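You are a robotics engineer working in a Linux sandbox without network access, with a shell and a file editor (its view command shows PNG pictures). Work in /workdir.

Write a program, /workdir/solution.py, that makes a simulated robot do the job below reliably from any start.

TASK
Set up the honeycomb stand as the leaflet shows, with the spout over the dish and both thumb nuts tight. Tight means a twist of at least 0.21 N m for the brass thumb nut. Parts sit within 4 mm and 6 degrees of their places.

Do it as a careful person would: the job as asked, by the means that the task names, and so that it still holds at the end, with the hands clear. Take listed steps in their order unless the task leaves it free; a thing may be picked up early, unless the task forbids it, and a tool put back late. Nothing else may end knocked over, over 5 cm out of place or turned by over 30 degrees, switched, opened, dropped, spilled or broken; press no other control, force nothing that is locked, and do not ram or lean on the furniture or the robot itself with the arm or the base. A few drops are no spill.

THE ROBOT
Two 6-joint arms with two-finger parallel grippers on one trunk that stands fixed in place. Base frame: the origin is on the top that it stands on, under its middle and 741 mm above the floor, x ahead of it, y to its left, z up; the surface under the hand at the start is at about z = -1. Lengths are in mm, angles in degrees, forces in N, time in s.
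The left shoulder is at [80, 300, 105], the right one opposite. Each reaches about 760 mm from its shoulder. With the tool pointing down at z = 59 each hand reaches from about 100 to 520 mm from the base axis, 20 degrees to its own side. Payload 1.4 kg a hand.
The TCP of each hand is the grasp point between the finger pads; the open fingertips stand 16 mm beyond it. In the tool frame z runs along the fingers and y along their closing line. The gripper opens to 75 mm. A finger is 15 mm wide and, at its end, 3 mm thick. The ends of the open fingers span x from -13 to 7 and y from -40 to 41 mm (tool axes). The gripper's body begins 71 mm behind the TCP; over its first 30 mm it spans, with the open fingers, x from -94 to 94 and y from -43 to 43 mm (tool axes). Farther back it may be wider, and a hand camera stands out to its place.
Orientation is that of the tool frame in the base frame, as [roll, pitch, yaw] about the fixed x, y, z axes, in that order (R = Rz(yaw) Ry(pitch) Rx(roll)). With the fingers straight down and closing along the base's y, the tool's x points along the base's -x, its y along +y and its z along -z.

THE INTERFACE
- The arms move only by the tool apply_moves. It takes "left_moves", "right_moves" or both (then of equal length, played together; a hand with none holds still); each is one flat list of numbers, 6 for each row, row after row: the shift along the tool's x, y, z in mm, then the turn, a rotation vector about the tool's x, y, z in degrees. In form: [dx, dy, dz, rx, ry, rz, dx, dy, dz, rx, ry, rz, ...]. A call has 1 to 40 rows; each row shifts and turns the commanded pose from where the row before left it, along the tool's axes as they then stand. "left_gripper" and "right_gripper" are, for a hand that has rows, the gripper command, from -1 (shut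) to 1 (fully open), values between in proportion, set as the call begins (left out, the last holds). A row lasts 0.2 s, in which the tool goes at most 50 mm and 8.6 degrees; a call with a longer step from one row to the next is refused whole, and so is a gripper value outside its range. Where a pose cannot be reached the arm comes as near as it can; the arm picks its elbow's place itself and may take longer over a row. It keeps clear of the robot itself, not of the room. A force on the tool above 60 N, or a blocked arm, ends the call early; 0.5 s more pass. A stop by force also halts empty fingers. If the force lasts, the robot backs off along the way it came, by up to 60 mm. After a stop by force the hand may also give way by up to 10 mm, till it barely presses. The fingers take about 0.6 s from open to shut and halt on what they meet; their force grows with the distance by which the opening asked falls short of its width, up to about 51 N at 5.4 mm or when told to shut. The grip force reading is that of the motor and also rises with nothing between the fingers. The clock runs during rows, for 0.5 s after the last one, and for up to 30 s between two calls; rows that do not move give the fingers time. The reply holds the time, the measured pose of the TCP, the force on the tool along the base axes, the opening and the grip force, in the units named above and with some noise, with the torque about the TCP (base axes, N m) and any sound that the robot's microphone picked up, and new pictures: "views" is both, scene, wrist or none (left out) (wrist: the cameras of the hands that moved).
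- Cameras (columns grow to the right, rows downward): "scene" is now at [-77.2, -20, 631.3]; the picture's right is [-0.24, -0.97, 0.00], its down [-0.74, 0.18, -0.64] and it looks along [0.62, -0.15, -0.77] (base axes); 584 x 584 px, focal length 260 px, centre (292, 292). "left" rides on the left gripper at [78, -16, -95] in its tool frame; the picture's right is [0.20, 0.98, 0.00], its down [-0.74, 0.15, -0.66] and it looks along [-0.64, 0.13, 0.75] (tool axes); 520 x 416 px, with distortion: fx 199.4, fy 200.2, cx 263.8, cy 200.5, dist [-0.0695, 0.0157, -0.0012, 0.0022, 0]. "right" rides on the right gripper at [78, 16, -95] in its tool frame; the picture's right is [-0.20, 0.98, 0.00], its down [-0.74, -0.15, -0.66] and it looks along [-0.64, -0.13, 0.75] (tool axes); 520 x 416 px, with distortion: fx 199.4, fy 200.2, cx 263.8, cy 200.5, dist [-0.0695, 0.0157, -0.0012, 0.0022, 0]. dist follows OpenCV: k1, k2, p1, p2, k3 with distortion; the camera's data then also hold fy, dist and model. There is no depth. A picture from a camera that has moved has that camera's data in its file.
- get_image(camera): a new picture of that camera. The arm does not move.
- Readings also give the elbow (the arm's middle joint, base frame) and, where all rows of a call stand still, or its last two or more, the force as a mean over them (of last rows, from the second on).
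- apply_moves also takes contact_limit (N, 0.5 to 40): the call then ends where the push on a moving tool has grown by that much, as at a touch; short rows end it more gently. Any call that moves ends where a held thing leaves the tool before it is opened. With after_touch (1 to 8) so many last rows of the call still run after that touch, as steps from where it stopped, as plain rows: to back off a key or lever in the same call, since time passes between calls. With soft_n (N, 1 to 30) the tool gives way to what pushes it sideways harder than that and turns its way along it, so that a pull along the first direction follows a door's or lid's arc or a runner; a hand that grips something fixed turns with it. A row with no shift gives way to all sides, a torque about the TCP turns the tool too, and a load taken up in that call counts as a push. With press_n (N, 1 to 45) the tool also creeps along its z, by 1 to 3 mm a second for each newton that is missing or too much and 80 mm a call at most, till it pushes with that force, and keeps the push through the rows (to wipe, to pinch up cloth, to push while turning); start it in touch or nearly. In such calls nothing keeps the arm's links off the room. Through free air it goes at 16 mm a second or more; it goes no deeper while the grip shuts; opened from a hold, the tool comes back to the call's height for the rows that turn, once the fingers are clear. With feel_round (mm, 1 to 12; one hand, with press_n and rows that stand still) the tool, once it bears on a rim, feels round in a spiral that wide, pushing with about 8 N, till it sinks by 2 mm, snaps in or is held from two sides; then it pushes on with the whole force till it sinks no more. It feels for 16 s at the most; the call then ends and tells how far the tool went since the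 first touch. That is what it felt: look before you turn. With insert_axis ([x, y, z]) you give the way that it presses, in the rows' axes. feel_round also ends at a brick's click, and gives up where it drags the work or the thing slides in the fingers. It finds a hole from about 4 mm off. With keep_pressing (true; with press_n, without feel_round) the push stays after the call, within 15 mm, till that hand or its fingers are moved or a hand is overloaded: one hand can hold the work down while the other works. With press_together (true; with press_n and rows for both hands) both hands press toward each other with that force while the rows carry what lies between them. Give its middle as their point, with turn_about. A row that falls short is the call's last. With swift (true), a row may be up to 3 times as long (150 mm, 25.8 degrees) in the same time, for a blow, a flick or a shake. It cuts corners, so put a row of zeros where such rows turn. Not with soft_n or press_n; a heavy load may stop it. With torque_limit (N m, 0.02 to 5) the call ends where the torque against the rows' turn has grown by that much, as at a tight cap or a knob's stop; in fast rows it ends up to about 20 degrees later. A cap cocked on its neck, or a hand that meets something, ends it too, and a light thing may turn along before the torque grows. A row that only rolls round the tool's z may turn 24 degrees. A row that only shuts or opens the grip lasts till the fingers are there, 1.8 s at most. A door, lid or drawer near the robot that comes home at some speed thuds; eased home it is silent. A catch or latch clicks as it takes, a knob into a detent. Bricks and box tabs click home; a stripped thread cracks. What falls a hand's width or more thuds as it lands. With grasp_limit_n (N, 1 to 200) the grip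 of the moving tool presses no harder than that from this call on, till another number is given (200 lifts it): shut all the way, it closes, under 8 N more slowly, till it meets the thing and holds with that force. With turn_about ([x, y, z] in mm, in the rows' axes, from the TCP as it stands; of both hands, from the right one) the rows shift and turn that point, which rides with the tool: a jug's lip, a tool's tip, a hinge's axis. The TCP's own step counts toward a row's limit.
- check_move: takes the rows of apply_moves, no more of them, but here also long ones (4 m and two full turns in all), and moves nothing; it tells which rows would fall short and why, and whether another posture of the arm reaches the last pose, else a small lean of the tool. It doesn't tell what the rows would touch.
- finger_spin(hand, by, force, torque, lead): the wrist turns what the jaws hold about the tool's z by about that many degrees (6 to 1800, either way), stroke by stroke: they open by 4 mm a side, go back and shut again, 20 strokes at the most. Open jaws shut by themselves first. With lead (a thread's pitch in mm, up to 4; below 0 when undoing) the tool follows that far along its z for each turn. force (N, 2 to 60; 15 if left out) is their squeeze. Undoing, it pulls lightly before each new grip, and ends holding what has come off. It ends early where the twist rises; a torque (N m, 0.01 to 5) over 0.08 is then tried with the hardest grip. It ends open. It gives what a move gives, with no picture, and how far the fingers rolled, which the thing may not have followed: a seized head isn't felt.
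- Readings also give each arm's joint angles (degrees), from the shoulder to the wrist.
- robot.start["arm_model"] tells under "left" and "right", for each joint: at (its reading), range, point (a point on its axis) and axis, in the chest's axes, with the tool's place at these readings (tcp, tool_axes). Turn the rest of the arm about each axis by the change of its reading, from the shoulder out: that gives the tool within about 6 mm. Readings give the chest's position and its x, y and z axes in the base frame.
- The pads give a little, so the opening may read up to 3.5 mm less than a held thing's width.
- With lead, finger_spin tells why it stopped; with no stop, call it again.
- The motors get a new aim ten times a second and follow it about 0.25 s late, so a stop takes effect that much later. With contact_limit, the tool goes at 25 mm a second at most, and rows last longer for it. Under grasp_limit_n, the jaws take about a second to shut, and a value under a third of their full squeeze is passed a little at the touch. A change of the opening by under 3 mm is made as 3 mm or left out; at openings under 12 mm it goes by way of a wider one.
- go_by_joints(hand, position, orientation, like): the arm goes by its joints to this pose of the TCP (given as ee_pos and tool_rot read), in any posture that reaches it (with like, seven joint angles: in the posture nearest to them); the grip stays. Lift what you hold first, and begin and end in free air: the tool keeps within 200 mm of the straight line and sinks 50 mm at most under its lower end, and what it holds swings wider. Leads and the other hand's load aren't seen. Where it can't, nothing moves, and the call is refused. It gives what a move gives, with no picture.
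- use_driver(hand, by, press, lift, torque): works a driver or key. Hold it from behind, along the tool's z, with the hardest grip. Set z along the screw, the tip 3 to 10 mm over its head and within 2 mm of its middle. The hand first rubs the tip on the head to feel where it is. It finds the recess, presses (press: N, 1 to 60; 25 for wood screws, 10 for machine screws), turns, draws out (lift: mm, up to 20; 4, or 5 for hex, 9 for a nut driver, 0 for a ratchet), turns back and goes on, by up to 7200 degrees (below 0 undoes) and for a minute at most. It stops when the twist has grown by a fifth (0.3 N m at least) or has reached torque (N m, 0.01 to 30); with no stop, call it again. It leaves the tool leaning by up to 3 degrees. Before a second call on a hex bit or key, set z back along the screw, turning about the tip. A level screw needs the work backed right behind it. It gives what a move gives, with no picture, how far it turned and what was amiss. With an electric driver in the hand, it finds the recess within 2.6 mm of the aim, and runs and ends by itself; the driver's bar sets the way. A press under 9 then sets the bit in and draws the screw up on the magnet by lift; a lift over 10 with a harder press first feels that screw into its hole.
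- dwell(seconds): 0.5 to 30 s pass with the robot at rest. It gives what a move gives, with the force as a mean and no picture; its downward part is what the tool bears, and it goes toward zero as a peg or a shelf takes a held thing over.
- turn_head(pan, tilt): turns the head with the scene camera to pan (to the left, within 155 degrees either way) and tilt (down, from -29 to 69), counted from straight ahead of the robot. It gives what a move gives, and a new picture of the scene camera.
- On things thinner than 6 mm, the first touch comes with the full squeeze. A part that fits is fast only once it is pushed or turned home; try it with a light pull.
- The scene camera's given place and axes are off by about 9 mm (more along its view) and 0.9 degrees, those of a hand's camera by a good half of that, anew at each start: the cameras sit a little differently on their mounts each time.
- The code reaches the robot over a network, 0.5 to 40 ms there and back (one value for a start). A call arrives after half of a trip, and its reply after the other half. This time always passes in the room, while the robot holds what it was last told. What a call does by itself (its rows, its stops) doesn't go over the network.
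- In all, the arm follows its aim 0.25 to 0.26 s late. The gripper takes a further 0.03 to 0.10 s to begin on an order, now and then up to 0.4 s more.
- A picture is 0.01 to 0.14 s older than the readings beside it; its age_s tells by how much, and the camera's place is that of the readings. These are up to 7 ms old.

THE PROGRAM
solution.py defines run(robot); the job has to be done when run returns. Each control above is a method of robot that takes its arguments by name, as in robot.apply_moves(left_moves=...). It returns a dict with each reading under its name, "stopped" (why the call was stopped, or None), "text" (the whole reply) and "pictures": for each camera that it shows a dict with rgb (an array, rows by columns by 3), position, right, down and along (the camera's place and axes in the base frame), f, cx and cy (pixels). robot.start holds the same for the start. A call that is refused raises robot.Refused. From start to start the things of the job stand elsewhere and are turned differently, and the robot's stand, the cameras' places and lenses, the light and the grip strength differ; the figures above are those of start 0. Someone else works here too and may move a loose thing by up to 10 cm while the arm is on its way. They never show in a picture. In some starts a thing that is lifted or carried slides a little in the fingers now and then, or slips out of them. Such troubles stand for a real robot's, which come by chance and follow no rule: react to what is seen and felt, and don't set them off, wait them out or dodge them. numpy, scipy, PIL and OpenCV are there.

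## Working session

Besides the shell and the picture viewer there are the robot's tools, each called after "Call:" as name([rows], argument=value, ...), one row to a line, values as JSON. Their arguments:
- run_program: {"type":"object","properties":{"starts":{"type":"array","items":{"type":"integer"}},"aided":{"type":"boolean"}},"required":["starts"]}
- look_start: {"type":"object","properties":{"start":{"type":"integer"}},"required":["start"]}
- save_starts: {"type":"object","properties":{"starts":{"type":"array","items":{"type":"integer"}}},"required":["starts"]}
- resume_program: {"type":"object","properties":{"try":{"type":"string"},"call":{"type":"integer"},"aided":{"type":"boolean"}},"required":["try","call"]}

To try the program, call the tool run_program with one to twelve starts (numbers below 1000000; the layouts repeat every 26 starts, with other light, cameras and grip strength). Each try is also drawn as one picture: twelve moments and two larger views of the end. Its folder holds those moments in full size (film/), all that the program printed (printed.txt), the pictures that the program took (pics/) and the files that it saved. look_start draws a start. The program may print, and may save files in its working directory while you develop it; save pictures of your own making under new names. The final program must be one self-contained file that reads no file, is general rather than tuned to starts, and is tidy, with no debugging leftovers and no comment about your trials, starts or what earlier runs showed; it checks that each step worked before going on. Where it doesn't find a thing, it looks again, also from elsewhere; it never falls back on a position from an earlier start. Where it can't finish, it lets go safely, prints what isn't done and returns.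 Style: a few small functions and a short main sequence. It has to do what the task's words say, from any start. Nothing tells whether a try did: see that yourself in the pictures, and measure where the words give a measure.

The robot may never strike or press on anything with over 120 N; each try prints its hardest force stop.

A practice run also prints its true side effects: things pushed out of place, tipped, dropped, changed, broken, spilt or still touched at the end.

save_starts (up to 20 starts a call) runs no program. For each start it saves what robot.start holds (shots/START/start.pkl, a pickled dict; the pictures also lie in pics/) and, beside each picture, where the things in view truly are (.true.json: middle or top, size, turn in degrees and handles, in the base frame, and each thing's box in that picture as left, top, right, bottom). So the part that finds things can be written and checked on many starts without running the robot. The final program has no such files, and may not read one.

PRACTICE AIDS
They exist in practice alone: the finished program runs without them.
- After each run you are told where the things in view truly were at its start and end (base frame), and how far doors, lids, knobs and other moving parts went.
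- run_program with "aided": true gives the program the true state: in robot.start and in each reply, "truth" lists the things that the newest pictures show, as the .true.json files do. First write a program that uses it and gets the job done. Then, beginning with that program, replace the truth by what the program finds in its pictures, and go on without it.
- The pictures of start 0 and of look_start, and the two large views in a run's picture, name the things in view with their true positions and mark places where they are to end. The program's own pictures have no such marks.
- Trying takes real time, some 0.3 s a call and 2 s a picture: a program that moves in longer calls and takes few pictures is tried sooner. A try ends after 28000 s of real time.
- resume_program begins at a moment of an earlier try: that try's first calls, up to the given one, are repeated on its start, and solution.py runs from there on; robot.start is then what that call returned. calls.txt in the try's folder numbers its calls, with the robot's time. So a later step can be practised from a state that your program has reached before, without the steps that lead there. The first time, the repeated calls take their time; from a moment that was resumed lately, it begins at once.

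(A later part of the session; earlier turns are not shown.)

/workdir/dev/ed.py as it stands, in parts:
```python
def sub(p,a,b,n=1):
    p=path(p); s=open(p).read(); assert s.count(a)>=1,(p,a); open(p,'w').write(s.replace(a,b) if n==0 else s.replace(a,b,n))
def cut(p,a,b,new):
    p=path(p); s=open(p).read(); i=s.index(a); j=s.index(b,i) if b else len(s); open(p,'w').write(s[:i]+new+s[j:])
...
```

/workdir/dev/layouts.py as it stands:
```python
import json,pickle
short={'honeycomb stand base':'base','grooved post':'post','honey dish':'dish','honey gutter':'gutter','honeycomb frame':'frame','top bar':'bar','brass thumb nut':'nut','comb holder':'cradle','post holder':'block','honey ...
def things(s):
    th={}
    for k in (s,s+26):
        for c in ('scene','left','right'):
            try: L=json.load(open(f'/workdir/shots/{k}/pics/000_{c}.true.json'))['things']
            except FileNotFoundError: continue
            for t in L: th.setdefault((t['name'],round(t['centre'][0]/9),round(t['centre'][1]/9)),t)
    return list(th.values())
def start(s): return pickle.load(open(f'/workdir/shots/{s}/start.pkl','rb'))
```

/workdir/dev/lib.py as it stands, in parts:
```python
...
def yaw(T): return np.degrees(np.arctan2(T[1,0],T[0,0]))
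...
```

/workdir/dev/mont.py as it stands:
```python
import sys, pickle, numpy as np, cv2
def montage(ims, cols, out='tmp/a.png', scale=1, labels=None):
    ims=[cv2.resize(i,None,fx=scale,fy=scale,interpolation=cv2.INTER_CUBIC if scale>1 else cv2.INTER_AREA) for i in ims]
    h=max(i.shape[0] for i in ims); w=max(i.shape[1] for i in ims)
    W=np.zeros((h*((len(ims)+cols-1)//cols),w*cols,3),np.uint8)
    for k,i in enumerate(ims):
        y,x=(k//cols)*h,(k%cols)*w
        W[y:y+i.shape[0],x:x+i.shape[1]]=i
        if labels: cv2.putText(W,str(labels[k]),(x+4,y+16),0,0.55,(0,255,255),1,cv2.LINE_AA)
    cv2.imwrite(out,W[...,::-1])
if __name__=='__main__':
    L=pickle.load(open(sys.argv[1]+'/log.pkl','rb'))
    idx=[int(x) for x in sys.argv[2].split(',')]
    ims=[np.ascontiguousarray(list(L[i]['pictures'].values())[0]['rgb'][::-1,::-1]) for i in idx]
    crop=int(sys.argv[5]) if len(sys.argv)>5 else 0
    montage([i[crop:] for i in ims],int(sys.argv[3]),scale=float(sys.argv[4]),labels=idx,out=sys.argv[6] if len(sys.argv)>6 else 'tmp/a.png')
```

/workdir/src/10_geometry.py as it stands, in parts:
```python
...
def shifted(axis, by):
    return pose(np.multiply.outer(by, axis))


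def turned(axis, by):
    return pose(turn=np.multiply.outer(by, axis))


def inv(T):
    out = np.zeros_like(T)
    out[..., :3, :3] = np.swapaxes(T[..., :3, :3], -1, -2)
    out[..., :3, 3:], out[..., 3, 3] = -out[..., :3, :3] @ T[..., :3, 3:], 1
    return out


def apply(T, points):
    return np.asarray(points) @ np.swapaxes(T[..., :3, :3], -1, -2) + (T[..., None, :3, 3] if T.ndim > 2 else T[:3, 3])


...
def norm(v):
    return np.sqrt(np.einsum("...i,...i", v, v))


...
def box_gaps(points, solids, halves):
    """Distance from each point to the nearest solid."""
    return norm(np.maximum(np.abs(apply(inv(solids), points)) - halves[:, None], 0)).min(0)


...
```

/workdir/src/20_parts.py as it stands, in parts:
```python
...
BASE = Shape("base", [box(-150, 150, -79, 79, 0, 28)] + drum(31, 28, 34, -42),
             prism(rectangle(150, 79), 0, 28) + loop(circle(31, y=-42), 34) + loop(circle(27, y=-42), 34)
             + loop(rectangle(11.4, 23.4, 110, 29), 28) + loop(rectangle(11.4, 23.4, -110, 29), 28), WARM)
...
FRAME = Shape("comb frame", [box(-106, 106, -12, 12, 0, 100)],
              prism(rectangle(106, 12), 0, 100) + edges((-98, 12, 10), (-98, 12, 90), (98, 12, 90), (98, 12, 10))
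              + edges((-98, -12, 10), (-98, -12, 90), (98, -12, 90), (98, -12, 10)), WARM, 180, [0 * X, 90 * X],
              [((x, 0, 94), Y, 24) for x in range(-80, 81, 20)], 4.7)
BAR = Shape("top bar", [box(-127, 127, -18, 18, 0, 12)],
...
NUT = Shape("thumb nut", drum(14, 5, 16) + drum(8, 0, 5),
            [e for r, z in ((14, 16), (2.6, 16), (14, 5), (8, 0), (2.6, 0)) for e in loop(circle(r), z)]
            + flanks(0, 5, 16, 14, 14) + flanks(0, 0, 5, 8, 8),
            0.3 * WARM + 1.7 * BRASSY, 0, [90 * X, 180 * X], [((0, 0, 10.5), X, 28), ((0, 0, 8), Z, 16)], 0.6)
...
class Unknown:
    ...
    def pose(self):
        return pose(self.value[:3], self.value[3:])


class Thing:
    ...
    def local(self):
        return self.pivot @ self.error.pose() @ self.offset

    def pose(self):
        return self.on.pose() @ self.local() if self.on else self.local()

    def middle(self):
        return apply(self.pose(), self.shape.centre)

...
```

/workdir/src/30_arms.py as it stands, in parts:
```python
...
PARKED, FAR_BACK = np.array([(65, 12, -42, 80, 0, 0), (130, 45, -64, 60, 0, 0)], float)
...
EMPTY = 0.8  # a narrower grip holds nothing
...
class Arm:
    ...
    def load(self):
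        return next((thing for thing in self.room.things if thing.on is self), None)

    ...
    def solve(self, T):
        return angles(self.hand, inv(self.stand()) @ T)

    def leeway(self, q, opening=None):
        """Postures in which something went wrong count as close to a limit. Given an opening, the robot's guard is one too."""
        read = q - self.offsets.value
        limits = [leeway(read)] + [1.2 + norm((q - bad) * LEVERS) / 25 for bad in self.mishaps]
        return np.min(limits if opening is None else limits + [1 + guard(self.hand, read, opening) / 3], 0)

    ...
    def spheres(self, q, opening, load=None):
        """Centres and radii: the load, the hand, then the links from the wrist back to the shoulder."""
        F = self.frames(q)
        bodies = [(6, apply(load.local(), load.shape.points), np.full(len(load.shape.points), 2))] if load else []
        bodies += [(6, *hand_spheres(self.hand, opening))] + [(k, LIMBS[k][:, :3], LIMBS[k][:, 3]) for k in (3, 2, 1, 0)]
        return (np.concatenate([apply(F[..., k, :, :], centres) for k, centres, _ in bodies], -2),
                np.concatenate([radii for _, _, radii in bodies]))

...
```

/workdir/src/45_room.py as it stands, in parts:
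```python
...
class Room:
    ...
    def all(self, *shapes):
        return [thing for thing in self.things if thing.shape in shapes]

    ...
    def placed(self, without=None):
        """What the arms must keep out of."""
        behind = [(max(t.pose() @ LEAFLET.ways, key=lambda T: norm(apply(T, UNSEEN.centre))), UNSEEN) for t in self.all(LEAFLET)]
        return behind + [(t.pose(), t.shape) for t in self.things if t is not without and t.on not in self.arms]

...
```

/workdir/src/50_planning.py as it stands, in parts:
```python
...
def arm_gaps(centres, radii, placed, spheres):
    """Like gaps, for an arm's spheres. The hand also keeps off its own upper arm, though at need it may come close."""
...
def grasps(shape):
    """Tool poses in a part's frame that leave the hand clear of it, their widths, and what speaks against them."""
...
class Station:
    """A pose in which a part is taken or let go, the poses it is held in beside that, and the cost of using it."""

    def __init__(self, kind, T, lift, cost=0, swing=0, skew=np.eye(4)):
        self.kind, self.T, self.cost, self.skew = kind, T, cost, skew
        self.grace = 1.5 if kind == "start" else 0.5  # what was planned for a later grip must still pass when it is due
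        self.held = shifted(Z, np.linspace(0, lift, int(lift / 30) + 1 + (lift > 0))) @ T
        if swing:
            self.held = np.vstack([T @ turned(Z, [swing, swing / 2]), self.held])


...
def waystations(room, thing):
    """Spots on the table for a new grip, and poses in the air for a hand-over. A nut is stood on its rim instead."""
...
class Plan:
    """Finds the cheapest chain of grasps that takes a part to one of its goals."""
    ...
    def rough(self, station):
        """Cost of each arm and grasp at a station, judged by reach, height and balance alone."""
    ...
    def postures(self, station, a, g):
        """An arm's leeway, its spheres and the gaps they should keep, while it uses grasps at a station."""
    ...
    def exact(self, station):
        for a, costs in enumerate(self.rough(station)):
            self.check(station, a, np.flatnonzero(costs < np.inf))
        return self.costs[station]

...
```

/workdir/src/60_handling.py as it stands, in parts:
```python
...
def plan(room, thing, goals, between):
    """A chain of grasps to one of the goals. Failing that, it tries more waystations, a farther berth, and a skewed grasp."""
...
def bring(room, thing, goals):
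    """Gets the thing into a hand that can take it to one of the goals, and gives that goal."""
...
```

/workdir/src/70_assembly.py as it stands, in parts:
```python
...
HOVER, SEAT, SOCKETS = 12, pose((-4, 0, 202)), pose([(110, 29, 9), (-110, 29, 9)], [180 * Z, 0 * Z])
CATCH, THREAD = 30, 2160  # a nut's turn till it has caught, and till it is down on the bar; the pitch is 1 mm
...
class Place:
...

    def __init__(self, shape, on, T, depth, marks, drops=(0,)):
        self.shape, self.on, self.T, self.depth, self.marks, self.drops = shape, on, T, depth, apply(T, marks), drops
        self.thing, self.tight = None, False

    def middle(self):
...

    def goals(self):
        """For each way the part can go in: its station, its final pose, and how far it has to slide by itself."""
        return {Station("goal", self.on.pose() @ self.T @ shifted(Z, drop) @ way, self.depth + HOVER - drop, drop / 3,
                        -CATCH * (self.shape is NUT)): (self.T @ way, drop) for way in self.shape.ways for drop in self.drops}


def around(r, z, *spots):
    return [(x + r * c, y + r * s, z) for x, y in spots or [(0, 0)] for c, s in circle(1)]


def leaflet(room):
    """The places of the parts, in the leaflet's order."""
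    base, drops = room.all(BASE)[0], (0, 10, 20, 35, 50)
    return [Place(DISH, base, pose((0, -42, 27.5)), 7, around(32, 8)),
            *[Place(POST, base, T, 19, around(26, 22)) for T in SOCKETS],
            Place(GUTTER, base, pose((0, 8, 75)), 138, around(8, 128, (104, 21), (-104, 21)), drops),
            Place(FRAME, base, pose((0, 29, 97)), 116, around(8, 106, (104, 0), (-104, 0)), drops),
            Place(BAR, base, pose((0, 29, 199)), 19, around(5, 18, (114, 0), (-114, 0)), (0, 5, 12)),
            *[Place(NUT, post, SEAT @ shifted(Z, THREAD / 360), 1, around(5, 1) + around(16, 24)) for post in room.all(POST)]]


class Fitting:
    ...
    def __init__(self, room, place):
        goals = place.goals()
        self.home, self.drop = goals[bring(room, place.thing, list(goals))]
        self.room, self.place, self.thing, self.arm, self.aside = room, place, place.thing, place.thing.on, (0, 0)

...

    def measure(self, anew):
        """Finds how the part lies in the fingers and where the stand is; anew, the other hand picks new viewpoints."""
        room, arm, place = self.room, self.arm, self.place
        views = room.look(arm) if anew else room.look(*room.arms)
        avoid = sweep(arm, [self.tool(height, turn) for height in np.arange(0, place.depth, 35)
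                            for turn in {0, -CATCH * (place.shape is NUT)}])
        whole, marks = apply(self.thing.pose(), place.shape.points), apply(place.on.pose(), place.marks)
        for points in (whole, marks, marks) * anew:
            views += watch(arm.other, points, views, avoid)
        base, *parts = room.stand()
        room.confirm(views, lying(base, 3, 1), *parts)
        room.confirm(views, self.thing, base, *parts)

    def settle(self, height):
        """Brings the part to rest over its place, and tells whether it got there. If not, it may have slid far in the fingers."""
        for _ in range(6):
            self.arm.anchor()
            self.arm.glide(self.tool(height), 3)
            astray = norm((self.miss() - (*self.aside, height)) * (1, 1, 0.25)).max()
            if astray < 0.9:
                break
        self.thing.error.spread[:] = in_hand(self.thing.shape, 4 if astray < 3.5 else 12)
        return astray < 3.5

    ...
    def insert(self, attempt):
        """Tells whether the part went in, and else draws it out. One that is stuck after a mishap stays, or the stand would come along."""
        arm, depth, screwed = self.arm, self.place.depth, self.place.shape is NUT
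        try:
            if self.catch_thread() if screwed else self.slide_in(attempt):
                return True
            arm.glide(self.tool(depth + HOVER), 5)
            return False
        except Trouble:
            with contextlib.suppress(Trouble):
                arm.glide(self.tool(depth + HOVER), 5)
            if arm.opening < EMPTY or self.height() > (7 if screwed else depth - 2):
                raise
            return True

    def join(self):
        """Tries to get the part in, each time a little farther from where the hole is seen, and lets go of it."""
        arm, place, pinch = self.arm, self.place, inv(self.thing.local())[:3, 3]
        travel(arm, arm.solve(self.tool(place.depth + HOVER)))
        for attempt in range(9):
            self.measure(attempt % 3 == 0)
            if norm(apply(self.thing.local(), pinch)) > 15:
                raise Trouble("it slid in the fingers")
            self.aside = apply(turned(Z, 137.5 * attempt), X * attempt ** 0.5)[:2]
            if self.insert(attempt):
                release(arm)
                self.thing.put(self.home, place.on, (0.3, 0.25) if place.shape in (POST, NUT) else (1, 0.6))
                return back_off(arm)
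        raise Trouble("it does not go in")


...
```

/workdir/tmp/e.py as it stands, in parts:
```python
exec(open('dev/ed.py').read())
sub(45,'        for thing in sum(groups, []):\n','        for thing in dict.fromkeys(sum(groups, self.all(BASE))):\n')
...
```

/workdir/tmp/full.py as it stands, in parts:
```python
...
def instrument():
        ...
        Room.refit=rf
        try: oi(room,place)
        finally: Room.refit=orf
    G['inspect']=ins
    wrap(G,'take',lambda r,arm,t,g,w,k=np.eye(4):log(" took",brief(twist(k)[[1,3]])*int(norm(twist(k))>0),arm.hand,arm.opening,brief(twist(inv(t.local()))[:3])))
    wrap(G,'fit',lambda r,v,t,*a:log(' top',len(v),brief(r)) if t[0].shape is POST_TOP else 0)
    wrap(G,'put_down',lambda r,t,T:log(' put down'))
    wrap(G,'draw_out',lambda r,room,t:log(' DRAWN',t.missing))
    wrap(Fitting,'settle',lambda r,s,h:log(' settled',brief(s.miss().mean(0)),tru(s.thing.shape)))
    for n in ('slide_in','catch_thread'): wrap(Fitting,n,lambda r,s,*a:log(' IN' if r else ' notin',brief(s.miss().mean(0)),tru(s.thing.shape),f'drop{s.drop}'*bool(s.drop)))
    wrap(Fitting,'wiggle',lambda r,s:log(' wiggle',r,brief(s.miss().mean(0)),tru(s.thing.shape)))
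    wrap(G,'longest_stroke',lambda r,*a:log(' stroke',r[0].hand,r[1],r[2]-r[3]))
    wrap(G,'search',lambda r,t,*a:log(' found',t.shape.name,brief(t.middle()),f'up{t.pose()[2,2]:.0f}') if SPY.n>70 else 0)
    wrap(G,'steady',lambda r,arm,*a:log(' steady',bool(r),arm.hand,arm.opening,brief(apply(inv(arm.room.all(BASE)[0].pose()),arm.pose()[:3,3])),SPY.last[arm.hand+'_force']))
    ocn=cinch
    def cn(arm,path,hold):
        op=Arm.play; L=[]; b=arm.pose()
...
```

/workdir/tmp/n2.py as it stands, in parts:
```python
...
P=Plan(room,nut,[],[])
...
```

```bash
cd /workdir && cat > tmp/ln.py <<'E'
exec(open('/workdir/dev/lib.py').read())
for run,n in [('040_start276',257),('030_start146',489),('052_start328',258),('056_start344',264),('049_start318',261),('056_start339',211),('056_start341',246),('049_start315',236),('056_start347',274)]:
    try: d=pickle.load(open(f'runs/{run}/ck_{n}.pkl','rb'))
    except Exception as e: print(run,e); continue
    room=d['room']; place=leaflet(room)[4]; G,W,F=grasps(FRAME)
    print(run,'base',room.all(BASE)[0].middle(),round(yaw(room.all(BASE)[0].pose())))
    for arm in room.arms:
        for xmax in (1,21,41):
            g=np.abs((G@shifted(Z,10*(F>0)))[:,0,3])<xmax; out=[]
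            for lean in (0,5,10,15):
                best=-99
                for way in FRAME.ways[:2]:
                  for s in (1,-1):
                    hs=np.array([128,116,106,96,86,60,20]); sh=np.clip((hs-86)/42,0,1)
                    T=place.on.pose()@place.T@shifted(Z,hs)@turned(X,s*lean*sh)@way
                    lw=arm.leeway(arm.solve(T[:,None]@G[g]))
                    k=lw.min(0).argmax()
                    if lw.min(0)[k]>best: best=lw.min(0)[k]; prof=lw[:,k]
                out.append(f'{lean}:{best:.1f}'+(' '+str(prof.round(0)) if lean in(0,15) else ''))
            if best>-8: print('  ',arm.hand,xmax,*out)
E
python tmp/ln.py
```

```text
040_start276 base [396.46 209.1   16.79] -78
   left 1 0:-11.9 [-12.  -8.  -5.  -2.   1.   8.  10.] 5:-3.4 10:1.0 15:1.0 [12.  9.  6.  4.  1.  8. 10.]
   left 21 0:-11.9 [-12.  -8.  -5.  -2.   1.   8.  10.] 5:-3.4 10:1.0 15:1.0 [12.  9.  6.  4.  1.  8. 10.]
   left 41 0:-11.9 [-12.  -8.  -5.  -2.   1.   8.  10.] 5:-3.4 10:1.0 15:1.0 [12.  9.  6.  4.  1.  8. 10.]
   right 1 0:-6.1 [-6. -6. -6. -6. -6. -6. -6.] 5:-6.1 10:-6.1 15:-6.1 [-6. -6. -6. -6. -6. -6. -6.]
   right 21 0:-6.1 [-6. -6. -6. -6. -6. -6. -6.] 5:-6.1 10:-6.1 15:-6.1 [-6. -6. -6. -6. -6. -6. -6.]
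   right 41 0:-6.1 [-6. -6. -6. -6. -6. -6. -6.] 5:2.5 10:7.3 15:7.3 [13. 11. 10.  9.  7. 13. 16.]
030_start146 base [401.64 198.95  16.47] -79
   left 1 0:-12.4 [-12.  -8.  -5.  -2.   1.   7.  10.] 5:-3.8 10:0.7 15:0.7 [11.  8.  6.  3.  1.  7. 10.]
   left 21 0:-12.4 [-12.  -8.  -5.  -2.   1.   7.  10.] 5:-3.8 10:0.7 15:0.7 [11.  8.  6.  3.  1.  7. 10.]
   left 41 0:-12.4 [-12.  -8.  -5.  -2.   1.   7.  10.] 5:-3.8 10:0.7 15:0.7 [11.  8.  6.  3.  1.  7. 10.]
   right 1 0:-6.0 [-6. -6. -6. -6. -6. -6. -6.] 5:-6.0 10:-6.0 15:-6.0 [-6. -6. -6. -6. -6. -6. -6.]
   right 21 0:-6.0 [-6. -6. -6. -6. -6. -6. -6.] 5:-6.0 10:-6.0 15:-6.0 [-6. -6. -6. -6. -6. -6. -6.]
   right 41 0:-6.0 [-6. -6. -6. -6. -6. -6. -6.] 5:2.3 10:7.1 15:7.1 [13. 11. 10.  8.  7. 13. 16.]
052_start328 base [399.67 207.39  17.04] -78
   left 1 0:-13.3 [-13.  -9.  -6.  -3.  -0.   7.  10.] 5:-4.5 10:-0.1 15:-0.1 [11.  8.  5.  3. -0.  7. 10.]
   left 21 0:-13.3 [-13.  -9.  -6.  -3.  -0.   7.  10.] 5:-4.5 10:-0.1 15:-0.1 [11.  8.  5.  3. -0.  7. 10.]
   left 41 0:-13.3 [-13.  -9.  -6.  -3.  -0.   7.  10.] 5:-4.5 10:-0.1 15:-0.1 [11.  8.  5.  3. -0.  7. 10.]
   right 1 0:-6.0 [-6. -6. -6. -6. -6. -6. -6.] 5:-6.0 10:-6.0 15:-6.0 [-6. -6. -6. -6. -6. -6. -6.]
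   right 21 0:-6.0 [-6. -6. -6. -6. -6. -6. -6.] 5:-6.0 10:-6.0 15:-6.0 [-6. -6. -6. -6. -6. -6. -6.]
   right 41 0:-6.0 [-6. -6. -6. -6. -6. -6. -6.] 5:2.2 10:7.0 15:7.0 [12. 11. 10.  8.  7. 12. 17.]
056_start344 base [371.11 259.82  16.59] -98
   right 1 0:-5.8 [-6. -6. -6. -6. -6.  1.  9.] 5:-5.8 10:-5.8 15:-5.8 [-6. -6. -6. -6. -6.  1.  9.]
   right 21 0:-5.8 [-6. -6. -6. -6. -6. -6. -6.] 5:-5.8 10:-4.2 15:3.4 [ 4.  4.  3.  3.  3.  9. 17.]
   right 41 0:14.3 [14. 17. 20. 22. 24. 30. 38.] 5:17.1 10:20.2 15:23.4 [23. 24. 24. 24. 24. 30. 38.]
049_start318 base [371.57 262.8   16.81] -97
   right 1 0:-5.7 [-6. -6. -6. -6. -6. -6. -6.] 5:-5.7 10:-5.7 15:-5.7 [-6. -6. -6. -6. -6.  1.  9.]
   right 21 0:-5.7 [-6. -6. -6. -6. -6. -6. -6.] 5:-5.7 10:-5.7 15:3.3 [ 4.  3.  3.  3.  3.  9. 17.]
   right 41 0:14.2 [14. 17. 20. 22. 24. 30. 38.] 5:17.1 10:20.1 15:23.4 [23. 24. 24. 24. 24. 30. 38.]
056_start339 base [ 357.61 -238.85   16.45] -85
   left 1 0:-6.6 [-7. -7. -7. -7. -7. -7. -7.] 5:-6.6 10:2.0 15:5.3 [ 6.  6.  5.  5.  5. 11. 19.]
   left 21 0:-2.0 [-2.  3.  6.  8. 10. 16. 25.] 5:3.3 10:6.9 15:10.3 [11. 11. 10. 10. 10. 16. 25.]
   left 41 0:20.6 [21. 24. 26. 29. 31. 37. 42.] 5:23.6 10:26.8 15:30.2 [30. 30. 31. 31. 31. 37. 42.]
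056_start341 base [ 311.84 -216.93   16.8 ] -100
   left 1 0:-6.1 [-6. -6.  1.  3.  6. 12. 20.] 5:1.0 10:5.9 15:6.8 [11. 10.  9.  8.  7. 13. 22.]
   left 21 0:-6.1 [-6.  2.  5.  7. 10. 16. 24.] 5:4.5 10:9.5 15:10.4 [15. 14. 12. 11. 10. 17. 24.]
   left 41 0:19.6 [20. 23. 25. 24. 24. 24. 24.] 5:23.7 10:23.7 15:22.9 [23. 23. 24. 24. 24. 24. 24.]
   right 1 0:-17.9 [-18. -14. -12.  -9.  -7.  -0.   9.] 5:-11.8 10:-6.7 15:-6.7 [-0. -2. -4. -5. -7. -0.  9.]
   right 21 0:-17.9 [-18. -14. -12.  -9.  -7.  -0.   9.] 5:-11.8 10:-6.7 15:-6.7 [-0. -2. -4. -5. -7. -0.  9.]
   right 41 0:-17.9 [-18. -14. -12.  -9.  -7.  -0.   9.] 5:-11.8 10:-6.4 15:-6.4 [ 2. -0. -2. -4. -6.  1. 11.]
049_start315 base [ 311.5  -213.77   16.29] -100
   left 1 0:-6.0 [-6. -6. -6. -6. -6. -6.  5.] 5:0.4 10:5.4 15:6.2 [11.  9.  8.  7.  6. 12. 21.]
   left 21 0:-6.0 [-6.  1.  4.  6.  9. 15. 24.] 5:3.8 10:9.0 15:9.7 [14. 13. 12. 11. 10. 16. 25.]
   left 41 0:18.8 [19. 22. 24. 24. 24. 24. 24.] 5:23.0 10:24.4 15:24.4 [30. 28. 27. 26. 24. 24. 24.]
   right 1 0:-15.9 [-16. -13. -10.  -7.  -5.   1.  11.] 5:-9.9 10:-4.9 15:-4.9 [ 2. -0. -2. -3. -5.  1. 11.]
   right 21 0:-15.9 [-16. -13. -10.  -7.  -5.   1.  11.] 5:-9.9 10:-4.9 15:-4.9 [ 2. -0. -2. -3. -5.  1. 11.]
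   right 41 0:-15.9 [-16. -13. -10.  -7.  -5.   1.  11.] 5:-9.9 10:-4.9 15:-4.9 [ 2. -0. -2. -3. -5.  1. 11.]
056_start347 base [372.88  34.65  16.97] -97
   left 1 0:10.1 [10. 13. 13. 13. 13. 13. 13.] 5:13.1 10:13.1 15:13.1 [17. 16. 15. 14. 13. 13. 13.]
   left 21 0:10.1 [10. 13. 13. 13. 13. 13. 13.] 5:13.1 10:13.1 15:13.1 [17. 16. 15. 14. 13. 13. 13.]
   left 41 0:10.1 [10. 13. 13. 13. 13. 13. 13.] 5:13.1 10:13.1 15:13.1 [17. 16. 15. 14. 13. 13. 13.]
   right 1 0:22.4 [22. 26. 29. 32. 33. 33. 33.] 5:27.1 10:32.2 15:33.6 [37. 36. 36. 35. 34. 34. 34.]
   right 21 0:24.6 [25. 28. 31. 32. 32. 32. 32.] 5:29.5 10:32.2 15:33.6 [37. 36. 36. 35. 34. 34. 34.]
   right 41 0:26.6 [27. 29. 29. 29. 29. 29. 29.] 5:29.5 10:32.2 15:33.6 [37. 36. 36. 35. 34. 34. 34.]
```

```bash
cd /workdir && cat > tmp/e1.py <<'E'
exec(open('dev/ed.py').read())
sub(50,'''    def __init__(self, kind, T, lift, cost=0, swing=0, skew=np.eye(4)):''','''    def __init__(self, kind, T, lift, cost=0, passed=(), skew=np.eye(4)):''')
sub(50,'''        self.held = shifted(Z, np.linspace(0, lift, int(lift / 30) + 1 + (lift > 0))) @ T
        if swing:
            self.held = np.vstack([T @ turned(Z, [swing, swing / 2]), self.held])
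''','''        self.held = np.array([*shifted(Z, np.linspace(0, lift, int(lift / 30) + 1 + (lift > 0))) @ T, *passed])
''')
sub(70,'''    def __init__(self, shape, on, T, depth, marks, drops=(0,)):
        self.shape, self.on, self.T, self.depth, self.marks, self.drops = shape, on, T, depth, apply(T, marks), drops
        self.thing, self.tight = None, False
''','''    def __init__(self, shape, on, T, depth, marks, drops=(0,), leans=(0,)):
        self.shape, self.on, self.T, self.depth, self.marks = shape, on, T, depth, apply(T, marks)
        self.drops, self.leans, self.thing, self.tight = drops, leans, None, False
''')
cut(70,'    def goals(self):','\n\ndef around(','''    def entry(self, height, lean):
        """The part's pose at a height over its place. A lean spares the wrist high up, and wanes as the part goes in."""
        return shifted(Z, height) @ self.T @ turned(X, lean * np.clip(1 + (height - self.depth - HOVER) / 58, 0, 1))

    def goals(self):
        """For each way the part can go in: its station, its turn, how far it has to slide by itself, and its lean."""
        goals, top = {}, self.depth + HOVER
        for way, drop, lean in itertools.product(self.shape.ways, self.drops, self.leans):
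            T, *passed = self.on.pose() @ self.entry(np.linspace(drop, top, (top - drop) // 30 + 2), lean) @ way
            passed += [T @ turned(Z, -turn) for turn in (CATCH / 2, CATCH) if self.shape is NUT]
            goals[Station("goal", T, 0, drop / 3 + abs(lean) / 4, passed)] = way, drop, lean
        return goals
''')
sub(70,'''around(8, 106, (104, 0), (-104, 0)), drops),''','''around(8, 106, (104, 0), (-104, 0)), drops, (0, 12, -12)),''')
cut(70,'        self.home, self.drop = goals[bring(','    def measure(self, anew):','''        self.way, self.drop, self.lean = goals[bring(room, place.thing, list(goals))]
        self.room, self.place, self.thing, self.arm = room, place, place.thing, place.thing.on
        self.home, self.aside = place.T @ self.way, 0 * X

    def target(self, height, turn=0):
        return pose(self.aside) @ self.place.entry(height, self.lean) @ self.way @ turned(Z, turn)

    def tool(self, height, turn=0):
        return self.place.on.pose() @ self.target(height, turn) @ inv(self.thing.local())

    def miss(self, target):
        """How far the mating spots of the part are from where they are in a target pose."""
        spots = apply(inv(self.home), self.place.marks - self.place.depth * Z)
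        return apply(inv(self.place.on.pose()) @ self.thing.pose(), spots) - apply(target, spots)

    def height(self):
        return self.miss(self.home)[:, 2].mean()

    def hindered(self):
        """Tells whether the hand, as it now holds the part, would run into something on the way down."""
        q = self.arm.solve(self.tool(np.linspace(self.drop, self.place.depth, 6)))
        return arm_gaps(*self.arm.spheres(q, self.arm.opening), self.room.placed(), []).min() < -8

''')
sub(70,'''norm((self.miss() - (*self.aside, height)) * (1, 1, 0.25)).max()''','''norm(self.miss(self.target(height)) * (1, 1, 0.25)).max()''')
sub(70,'''            if arm.opening < EMPTY or self.height() > (7 if screwed else depth - 2):''','''            if arm.opening < EMPTY or (np.abs(self.miss(self.home)) > (10, 10, 8 if screwed else 0.85 * depth)).any():''')
sub(70,'''            if norm(apply(self.thing.local(), pinch)) > 15:''','''            if norm(apply(self.thing.local(), pinch)) > 15 or self.hindered():''')
sub(70,'''X * attempt ** 0.5)[:2]''','''X * attempt ** 0.5)''')
E
cat dev/ed.py; python tmp/e1.py && sed -n 1,75p src/70_assembly.py; sed -i 's/s\.miss()/s.miss(s.home)/g' tmp/full.py
```

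```text
def sub(p,a,b,n=1):
    p=path(p); s=open(p).read(); assert s.count(a)>=1,(p,a); open(p,'w').write(s.replace(a,b) if n==0 else s.replace(a,b,n))
def cut(p,a,b,new):
    p=path(p); s=open(p).read(); i=s.index(a); j=s.index(b,i) if b else len(s); open(p,'w').write(s[:i]+new+s[j:])
def path(p):
    import glob
    return glob.glob(f'/workdir/src/{p}_*.py')[0] if isinstance(p,int) else p
# ---------------------------------------------------------------- assembling

HOVER, SEAT, SOCKETS = 12, pose((-4, 0, 202)), pose([(110, 29, 9), (-110, 29, 9)], [180 * Z, 0 * Z])
CATCH, THREAD = 30, 2160  # a nut's turn till it has caught, and till it is down on the bar; the pitch is 1 mm
TIGHT, FIRM = 0.26, 0.42  # N m: the 0.21 asked plus the reading's noise, and the twist aimed at
PRESS = 6  # N, to hold the stand down


class Place:
    """Where a part belongs on another, how far it slides down to get there, and the spots that have to mate."""

    def __init__(self, shape, on, T, depth, marks, drops=(0,), leans=(0,)):
        self.shape, self.on, self.T, self.depth, self.marks = shape, on, T, depth, apply(T, marks)
        self.drops, self.leans, self.thing, self.tight = drops, leans, None, False

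    def middle(self):
        return apply(self.on.pose() @ self.T, self.shape.centre)

    def entry(self, height, lean):
        """The part's pose at a height over its place. A lean spares the wrist high up, and wanes as the part goes in."""
        return shifted(Z, height) @ self.T @ turned(X, lean * np.clip(1 + (height - self.depth - HOVER) / 58, 0, 1))

    def goals(self):
        """For each way the part can go in: its station, its turn, how far it has to slide by itself, and its lean."""
        goals, top = {}, self.depth + HOVER
        for way, drop, lean in itertools.product(self.shape.ways, self.drops, self.leans):
            T, *passed = self.on.pose() @ self.entry(np.linspace(drop, top, (top - drop) // 30 + 2), lean) @ way
            passed += [T @ turned(Z, -turn) for turn in (CATCH / 2, CATCH) if self.shape is NUT]
            goals[Station("goal", T, 0, drop / 3 + abs(lean) / 4, passed)] = way, drop, lean
        return goals


def around(r, z, *spots):
    return [(x + r * c, y + r * s, z) for x, y in spots or [(0, 0)] for c, s in circle(1)]


def leaflet(room):
    """The places of the parts, in the leaflet's order."""
    base, drops = room.all(BASE)[0], (0, 10, 20, 35, 50)
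    return [Place(DISH, base, pose((0, -42, 27.5)), 7, around(32, 8)),
            *[Place(POST, base, T, 19, around(26, 22)) for T in SOCKETS],
            Place(GUTTER, base, pose((0, 8, 75)), 138, around(8, 128, (104, 21), (-104, 21)), drops),
            Place(FRAME, base, pose((0, 29, 97)), 116, around(8, 106, (104, 0), (-104, 0)), drops, (0, 12, -12)),
            Place(BAR, base, pose((0, 29, 199)), 19, around(5, 18, (114, 0), (-114, 0)), (0, 5, 12)),
            *[Place(NUT, post, SEAT @ shifted(Z, THREAD / 360), 1, around(5, 1) + around(16, 24)) for post in room.all(POST)]]


class Fitting:
    """A held part over its place, watched by both hands."""

    def __init__(self, room, place):
        goals = place.goals()
        self.way, self.drop, self.lean = goals[bring(room, place.thing, list(goals))]
        self.room, self.place, self.thing, self.arm = room, place, place.thing, place.thing.on
        self.home, self.aside = place.T @ self.way, 0 * X

    def target(self, height, turn=0):
        return pose(self.aside) @ self.place.entry(height, self.lean) @ self.way @ turned(Z, turn)

    def tool(self, height, turn=0):
        return self.place.on.pose() @ self.target(height, turn) @ inv(self.thing.local())

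    def miss(self, target):
        """How far the mating spots of the part are from where they are in a target pose."""
        spots = apply(inv(self.home), self.place.marks - self.place.depth * Z)
        return apply(inv(self.place.on.pose()) @ self.thing.pose(), spots) - apply(target, spots)

    def height(self):
        return self.miss(self.home)[:, 2].mean()

    def hindered(self):
        """Tells whether the hand, as it now holds the part, would run into something on the way down."""
        q = self.arm.solve(self.tool(np.linspace(self.drop, self.place.depth, 6)))
        return arm_gaps(*self.arm.spheres(q, self.arm.opening), self.room.placed(), []).min() < -8
```

```bash
cd /workdir && python - <<'E'
exec(open('dev/ed.py').read())
sub(70,'(10, 10, 8 if screwed','(15, 15, 8 if screwed')
E
cat > tmp/pf.py <<'E'
exec(open('/workdir/dev/lib.py').read())
L=[('040_start276',257),('030_start146',489),('052_start328',258),('056_start344',264),('049_start318',261),('056_start339',211),('056_start341',246),('049_start315',236),('056_start347',274),('056_start338',235),('056_start345',336),('056_start346',264),('044_start297',215),('040_start273',240),('044_start307',232),('044_start308',243),('044_start309',220),('037_start202',206)]
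for run,n in L[int(sys.argv[1])::2]:
    d=pickle.load(open(f'runs/{run}/ck_{n}.pkl','rb'))
    room=d['room']; place=leaflet(room)[4]; t=room.all(FRAME)[0]; room.parking=PARKED
    room.ground=np.array([x.middle()*(1,1,0) for x in room.things]); t0=time.time()
    goals=place.goals(); ch=plan(room,t,list(goals),waystations(room,t))
    s=int(run.split('start')[1])
    print(s%26,run,' > '.join(f"{st.kind} {a.hand[0]}{G[0,3]:.0f} t{np.degrees(np.arccos(-(st.T@G)[2,2])):.0f}" for st,a,G,w in ch),goals[ch[-1][0]][1:] if ch else '', f'lw {ch[-1][1].leeway(ch[-1][1].solve(ch[-1][0].held@ch[-1][2])).round(0)} {time.time()-t0:.0f}s',flush=True)
E
python tmp/pf.py 0 > tmp/a.txt 2>&1 & python tmp/pf.py 1 > tmp/b.txt 2>&1; wait; sort -n tmp/a.txt tmp/b.txt
```

```text
0 056_start338 start l0 t10 > table r-20 t60 > goal r-20 t60 (0, 0) lw [28. 28. 28. 28. 27. 19.] 3s
1 056_start339 start l-20 t70 > goal l-20 t70 (10, 12) lw [25. 19. 13. 10.  7.] 1s
3 049_start315 start l0 t50 > table l9 t70 > goal l9 t70 (0, 12) lw [25. 20. 14. 10.  9.  8.] 2s
3 056_start341 start l0 t50 > table l9 t70 > goal l9 t70 (0, 12) lw [23. 21. 15. 10.  9.  8.] 2s
6 049_start318 start l20 t60 > air r-29 t70 > goal r-29 t70 (10, 12) lw [19. 13.  7.  4.  1.] 2s
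6 056_start344 start l20 t60 > air r-29 t70 > goal r-29 t70 (10, 12) lw [19. 13.  7.  4.  1.] 2s
7 056_start345 start l9 t60 > goal l9 t60 (0, 12) lw [19. 13.  7.  2.  3.  4.] 4s
8 056_start346 start l-20 t50 > goal l-20 t50 (0, -12) lw [22. 17. 11.  6.  7.  7.] 5s
9 056_start347 start l55 t30 > table r20 t60 > goal r20 t60 (0, 0) lw [38. 38. 32. 24. 16.  9.] 3s
11 044_start297 start l0 t0 > table r20 t50 > goal r20 t50 (0, 0) lw [40. 38. 32. 26. 19. 11.] 5s
13 040_start273 start l0 t40 > goal l0 t40 (0, -12) lw [24. 19. 13.  9.  8.  7.] 4s
16 030_start146 start l-20 t20 > air r-60 t42 > goal r-60 t90 (20, 0) lw [13. 13. 13. 13. 13.] 3s
16 040_start276 start l-20 t20 > air r-60 t42 > goal r-60 t90 (20, 0) lw [13. 13. 13. 13. 13.] 3s
16 052_start328 start l0 t40 > air r-60 t68 > goal r-60 t90 (20, 0) lw [13. 13. 13. 13. 13.] 2s
20 037_start202 start l0 t50 > table r20 t60 > goal r20 t60 (0, 12) lw [23. 17. 10.  6.  5.  5.] 2s
21 044_start307 start r-29 t60 > goal r-29 t60 (0, 0) lw [30. 30. 31. 31. 25. 19.] 5s
22 044_start308 start l0 t60 > table r-20 t60 > goal r-20 t60 (0, 0) lw [31. 30. 23. 16.  9.  2.] 3s
23 044_start309 start l20 t20 > table r-20 t50 > goal r-20 t50 (0, 0) lw [43. 43. 39. 33. 25. 17.] 3s
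```

```bash
cd /workdir && cat > tmp/pg.py <<'E'
exec(open('/workdir/dev/lib.py').read())
for run,n in [('040_start276',257),('052_start328',258)]:
    d=pickle.load(open(f'runs/{run}/ck_{n}.pkl','rb'))
    room=d['room']; place=leaflet(room)[4]; t=room.all(FRAME)[0]; room.parking=PARKED
    goals=place.goals(); P=Plan(room,t,list(goals),[])
    for st,(way,drop,lean) in list(goals.items())[:30]:
        r=P.rough(st).copy(); e=P.exact(st)
        if drop not in(0,20): continue
        out=f'{yaw(way):.0f} {drop} {lean} rough {r.min(1)} exact {e.min(1)}'
        g=np.flatnonzero((r[0]<np.inf)&(abs(P.G[:,0,3])<30))
        if len(g):
            arm=room.arms[0]; lw=arm.leeway(arm.solve(st.held[:,None]@P.G[g])); k=lw.min(0).argmax(); q=arm.solve(st.held@P.G[g[k]])
            out+=f' lw {lw[:,k].round(0)} guard {arm.leeway(q,36).round(0)} q {q[-1].round(0)}'
        print(out)
E
python tmp/pg.py
```

```text
0 0 0 rough [0.08 1.56] exact [inf inf] lw [ 10.  10.  10.   3.  -4. -12.] guard [ 10.  10.  10.   3.  -4. -12.] q [  8.  22. -41. 100. -70.  79.]
0 0 12 rough [0.08 1.56] exact [inf inf] lw [10. 10. 10.  5.  6.  7.] guard [10. 10. 10.  5.  6.  7.] q [  8.   7. -19.  80. -69.  78.]
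0 0 -12 rough [0.08 1.56] exact [inf inf] lw [  9.   2.  -6. -22. -32. -37.] guard [  9.   2.  -6. -22. -32. -37.] q [ -3.  42. -76. 125. -42.  71.]
0 20 0 rough [0.21 2.68] exact [ inf 8.73] lw [ 10.  10.   4.  -3. -12.] guard [ 10.  10.   4.  -3. -12.] q [  8.  22. -41. 100. -70.  79.]
0 20 12 rough [0.21 2.68] exact [inf 8.4] lw [10. 10.  5.  6.  7.] guard [10. 10.  5.  6.  7.] q [  8.   7. -19.  80. -69.  78.]
0 20 -12 rough [0.21 2.68] exact [ inf 8.84] lw [  4.  -4. -18. -32. -37.] guard [  4.  -4. -18. -32. -37.] q [ -3.  42. -76. 125. -42.  71.]
180 0 0 rough [0.08 1.56] exact [inf inf] lw [ 10.  10.  10.   3.  -4. -12.] guard [ 10.  10.  10.   3.  -4. -12.] q [  8.  22. -41. 100. -70.  79.]
180 0 12 rough [0.08 1.56] exact [inf inf] lw [10. 10. 10.  5.  6.  7.] guard [10. 10. 10.  5.  6.  7.] q [  8.   7. -19.  80. -69.  78.]
180 0 -12 rough [0.08 1.56] exact [inf inf] lw [  9.   2.  -6. -22. -32. -37.] guard [  9.   2.  -6. -22. -32. -37.] q [ -3.  42. -76. 125. -42.  71.]
180 20 0 rough [0.21 2.68] exact [ inf 8.73] lw [ 10.  10.   4.  -3. -12.] guard [ 10.  10.   4.  -3. -12.] q [  8.  22. -41. 100. -70.  79.]
180 20 12 rough [0.21 2.68] exact [inf 8.4] lw [10. 10.  5.  6.  7.] guard [10. 10.  5.  6.  7.] q [  8.   7. -19.  80. -69.  78.]
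180 20 -12 rough [0.21 2.68] exact [ inf 8.84] lw [  4.  -4. -18. -32. -37.] guard [  4.  -4. -18. -32. -37.] q [ -3.  42. -76. 125. -42.  71.]
0 0 0 rough [0.1 1.7] exact [inf inf] lw [ 10.  10.   9.   2.  -5. -13.] guard [ 10.  10.   9.   2.  -5. -13.] q [  8.  24. -43. 101. -70.  80.]
0 0 12 rough [0.1 1.7] exact [inf inf] lw [10. 10.  9.  4.  5.  6.] guard [10. 10.  9.  4.  5.  6.] q [  8.   7. -20.  81. -69.  79.]
0 0 -12 rough [0.1 1.7] exact [inf inf] lw [  9.   2.  -6. -27. -32. -37.] guard [  9.   2.  -6. -27. -32. -37.] q [ -3.  42. -76. 125. -42.  71.]
0 20 0 rough [0.24 2.83] exact [ inf 8.62] lw [ 10.  10.   3.  -4. -13.] guard [ 10.  10.   3.  -4. -13.] q [  8.  24. -43. 101. -70.  80.]
0 20 12 rough [0.24 2.83] exact [inf 8.4] lw [10. 10.  4.  5.  6.] guard [10. 10.  4.  5.  6.] q [  8.   7. -20.  81. -69.  79.]
0 20 -12 rough [0.24 2.83] exact [ inf 8.76] lw [  4.  -5. -19. -32. -37.] guard [  4.  -5. -19. -32. -37.] q [ -3.  42. -76. 125. -42.  71.]
180 0 0 rough [0.1 1.7] exact [inf inf] lw [ 10.  10.   9.   2.  -5. -13.] guard [ 10.  10.   9.   2.  -5. -13.] q [  8.  24. -43. 101. -70.  80.]
180 0 12 rough [0.1 1.7] exact [inf inf] lw [10. 10.  9.  4.  5.  6.] guard [10. 10.  9.  4.  5.  6.] q [  8.   7. -20.  81. -69.  79.]
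180 0 -12 rough [0.1 1.7] exact [inf inf] lw [  9.   2.  -6. -27. -32. -37.] guard [  9.   2.  -6. -27. -32. -37.] q [ -3.  42. -76. 125. -42.  71.]
180 20 0 rough [0.24 2.83] exact [ inf 8.62] lw [ 10.  10.   3.  -4. -13.] guard [ 10.  10.   3.  -4. -13.] q [  8.  24. -43. 101. -70.  80.]
180 20 12 rough [0.24 2.83] exact [inf 8.4] lw [10. 10.  4.  5.  6.] guard [10. 10.  4.  5.  6.] q [  8.   7. -20.  81. -69.  79.]
180 20 -12 rough [0.24 2.83] exact [ inf 8.76] lw [  4.  -5. -19. -32. -37.] guard [  4.  -5. -19. -32. -37.] q [ -3.  42. -76. 125. -42.  71.]
```

```bash
cd /workdir && cat > tmp/ph.py <<'E'
exec(open('/workdir/dev/lib.py').read())
for run,n in [('040_start276',257)]:
    d=pickle.load(open(f'runs/{run}/ck_{n}.pkl','rb'))
    room=d['room']; place=leaflet(room)[4]; t=room.all(FRAME)[0]; room.parking=PARKED
    goals=place.goals(); P=Plan(room,t,list(goals),[])
    for st,(way,drop,lean) in list(goals.items())[:15]:
        if lean!=12 or drop>20: continue
        r=P.rough(st).copy(); g=np.flatnonzero((r[0]<np.inf)&(abs(P.G[:,0,3])<50))
        spare,c,rad,w=P.postures(st,0,g); arm=room.arms[0]
        for k in np.argsort(-spare)[:7]:
            cc=c.reshape(len(g),-1,*c.shape[1:])[k]; gap=arm_gaps(cc,rad,room.placed(t),[]); i,j=np.unravel_index(gap.argmin(),gap.shape)
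            who=min(room.placed(t),key=lambda p:box_gaps(cc[i,j][None],p[0]@p[1].solids,p[1].halves)[0])
            print(drop,f'x{P.G[g[k],0,3]:.0f} t{np.degrees(np.arccos(-(st.T@P.G[g[k]])[2,2])):.0f} spare {spare[k]:.1f} gap {gap.min():.1f} pose {i} sphere {j}/{len(rad)} r{rad[j]:.0f}',who[1].name, arm.leeway(arm.solve(np.concatenate([st.held@P.G[g[k]],st.T@P.G[g[k]]@shifted(Z,[-15,-30])]))).round(0))
E
python tmp/ph.py
```

```text
0 x0 t70 spare 5.5 gap -8.0 pose 2 sphere 82/96 r19 post [10. 10. 10.  5.  6.  7. 10.  6.]
0 x0 t60 spare 1.1 gap -2.0 pose 1 sphere 82/96 r19 post [18. 12.  6.  1.  2.  3. 13.  7.]
0 x-9 t70 spare -0.2 gap 1.4 pose 2 sphere 82/96 r19 post [10. 10.  4. -0.  1.  2.  8.  0.]
0 x-9 t60 spare -3.1 gap 6.7 pose 1 sphere 82/96 r19 post [14.  8.  2. -3. -2. -1.  9.  3.]
0 x0 t50 spare -4.3 gap -0.2 pose 0 sphere 82/96 r19 post [14.  8.  1. -4. -3. -2. 10.  5.]
0 x-20 t70 spare -4.7 gap -2.2 pose 7 sphere 55/96 r12 post [10.  6. -0. -5. -4. -3.  4. -4.]
0 x-20 t60 spare -5.3 gap 12.3 pose 6 sphere 55/96 r12 post [12.  6. -0. -5. -4. -4.  6.  0.]
10 x0 t70 spare 3.3 gap -7.9 pose 1 sphere 82/96 r19 post [10. 10.  5.  6.  7. 10.  3.]
10 x0 t60 spare 1.0 gap -1.9 pose 0 sphere 82/96 r19 post [16.  9.  1.  2.  3. 10.  4.]
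10 x-9 t70 spare -2.0 gap 1.4 pose 1 sphere 82/96 r19 post [10.  7. -0.  1.  2.  6. -2.]
10 x-9 t60 spare -3.1 gap 6.7 pose 0 sphere 82/96 r19 post [12.  5. -3. -2. -1.  6.  0.]
10 x0 t50 spare -4.3 gap 0.2 pose 0 sphere 82/96 r19 post [12.  4. -4. -3. -2.  7.  2.]
10 x-20 t60 spare -5.3 gap 18.1 pose 0 sphere 82/96 r19 post [10.  3. -5. -5. -4.  4. -2.]
10 x-20 t70 spare -6.2 gap 5.0 pose 5 sphere 55/96 r12 post [10.  3. -5. -4. -3.  2. -6.]
20 x0 t60 spare 0.9 gap -1.9 pose 0 sphere 82/96 r19 post [14.  7.  1.  2.  3.  8.  2.]
20 x0 t70 spare 0.9 gap -8.0 pose 1 sphere 82/96 r19 post [10. 10.  5.  6.  7.  9.  1.]
20 x-9 t60 spare -3.2 gap 6.7 pose 0 sphere 82/96 r19 post [10.  3. -3. -2. -1.  4. -2.]
20 x0 t50 spare -4.4 gap 4.3 pose 0 sphere 82/96 r19 post [ 9.  2. -4. -3. -2.  5. -0.]
20 x-9 t70 spare -4.4 gap 1.4 pose 1 sphere 82/96 r19 post [10.  5. -0.  1.  2.  4. -4.]
20 x-20 t60 spare -5.4 gap 18.1 pose 0 sphere 82/96 r19 post [ 7.  1. -5. -4. -4.  1. -4.]
20 x-40 t50 spare -6.8 gap -6.0 pose 0 sphere 39/96 r10 post [ 5. -1. -7. -7. -6.  0. -4.]
```

```bash
cd /workdir && python - <<'E'
exec(open('dev/ed.py').read())
sub(70,'HOVER) / 58, 0, 1)','HOVER) / 70, 0, 1)')
sub(20,'[((x, 0, 94), Y, 24) for x in range(-80, 81, 20)]','[((x, 0, 94), Y, 24) for x in (*range(-80, 81, 20), -10, -5, 5, 10)]')
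E
python tmp/pf.py 0 > tmp/a.txt 2>&1 & python tmp/pf.py 1 > tmp/b.txt 2>&1; wait; sort -n tmp/a.txt tmp/b.txt; python tmp/ph.py | head -7
```

```text
0 056_start338 start l-5 t10 > table r10 t50 > goal r10 t50 (0, 0) lw [38. 36. 29. 23. 15.  6.] 4s
1 056_start339 start l-20 t70 > goal l-20 t70 (10, 12) lw [25. 19. 14. 11.  7.] 1s
3 049_start315 start l0 t50 > table l9 t70 > goal l9 t70 (0, 12) lw [25. 20. 14. 12. 10.  8.] 2s
3 056_start341 start l0 t50 > table l9 t70 > goal l9 t70 (0, 12) lw [23. 21. 15. 12. 10.  8.] 2s
6 049_start318 start l20 t60 > air r-29 t70 > goal r-29 t70 (10, 12) lw [19. 13.  8.  5.  1.] 2s
6 056_start344 start l20 t60 > air r-29 t70 > goal r-29 t70 (10, 12) lw [19. 13.  8.  5.  1.] 1s
7 056_start345 start l-10 t60 > goal l-10 t60 (0, 12) lw [20. 14.  8.  6.  5.  5.] 2s
8 056_start346 start l10 t50 > goal l10 t50 (0, -12) lw [25. 19. 13. 11. 10.  9.] 4s
9 056_start347 start l55 t30 > table r10 t60 > goal r10 t60 (0, 0) lw [39. 37. 30. 23. 15.  8.] 3s
11 044_start297 start l0 t0 > table r-10 t50 > goal r-10 t50 (0, 0) lw [41. 40. 34. 27. 20. 12.] 3s
13 040_start273 start l5 t40 > goal l5 t40 (0, -12) lw [23. 18. 12. 10.  8.  6.] 3s
16 030_start146 start l-5 t60 > goal l-5 t60 (0, 12) lw [16. 10.  4.  2.  2.  1.] 2s
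16 040_start276 start l-5 t60 > goal l-5 t60 (0, 12) lw [17. 11.  4.  2.  2.  2.] 2s
16 052_start328 start l-5 t60 > goal l-5 t60 (0, 12) lw [16. 10.  4.  2.  1.  1.] 1s
20 037_start202 start l-5 t60 > goal l-5 t60 (0, 12) lw [17. 11.  3.  2.  2.  2.] 2s
21 044_start307 start r-29 t60 > goal r-29 t60 (0, 0) lw [30. 30. 31. 31. 25. 19.] 3s
22 044_start308 start l0 t60 > table r-20 t60 > goal r-20 t60 (0, 0) lw [31. 30. 23. 16.  9.  2.] 2s
23 044_start309 start l10 t10 > table r-10 t50 > goal r-10 t50 (0, 0) lw [44. 44. 39. 32. 24. 15.] 2s
0 x0 t70 spare 5.6 gap -8.0 pose 2 sphere 82/96 r19 post [10. 10. 10.  8.  8.  7. 10.  6.]
0 x5 t60 spare 4.7 gap -7.0 pose 1 sphere 82/96 r19 post [20. 14.  7.  5.  5.  5. 14.  8.]
0 x-5 t70 spare 3.2 gap -3.0 pose 2 sphere 82/96 r19 post [10. 10.  7.  6.  5.  5. 10.  3.]
0 x0 t60 spare 3.2 gap -2.0 pose 1 sphere 82/96 r19 post [18. 12.  6.  4.  4.  3. 13.  7.]
0 x-4 t70 spare 2.7 gap -3.6 pose 2 sphere 82/96 r19 post [10. 10.  7.  5.  5.  4. 10.  3.]
0 x1 t60 spare 2.2 gap -3.3 pose 1 sphere 82/96 r19 post [17. 11.  5.  3.  3.  2. 12.  6.]
0 x-5 t60 spare 1.6 gap 3.0 pose 1 sphere 82/96 r19 post [17. 11.  4.  2.  2.  2. 11.  5.]
```

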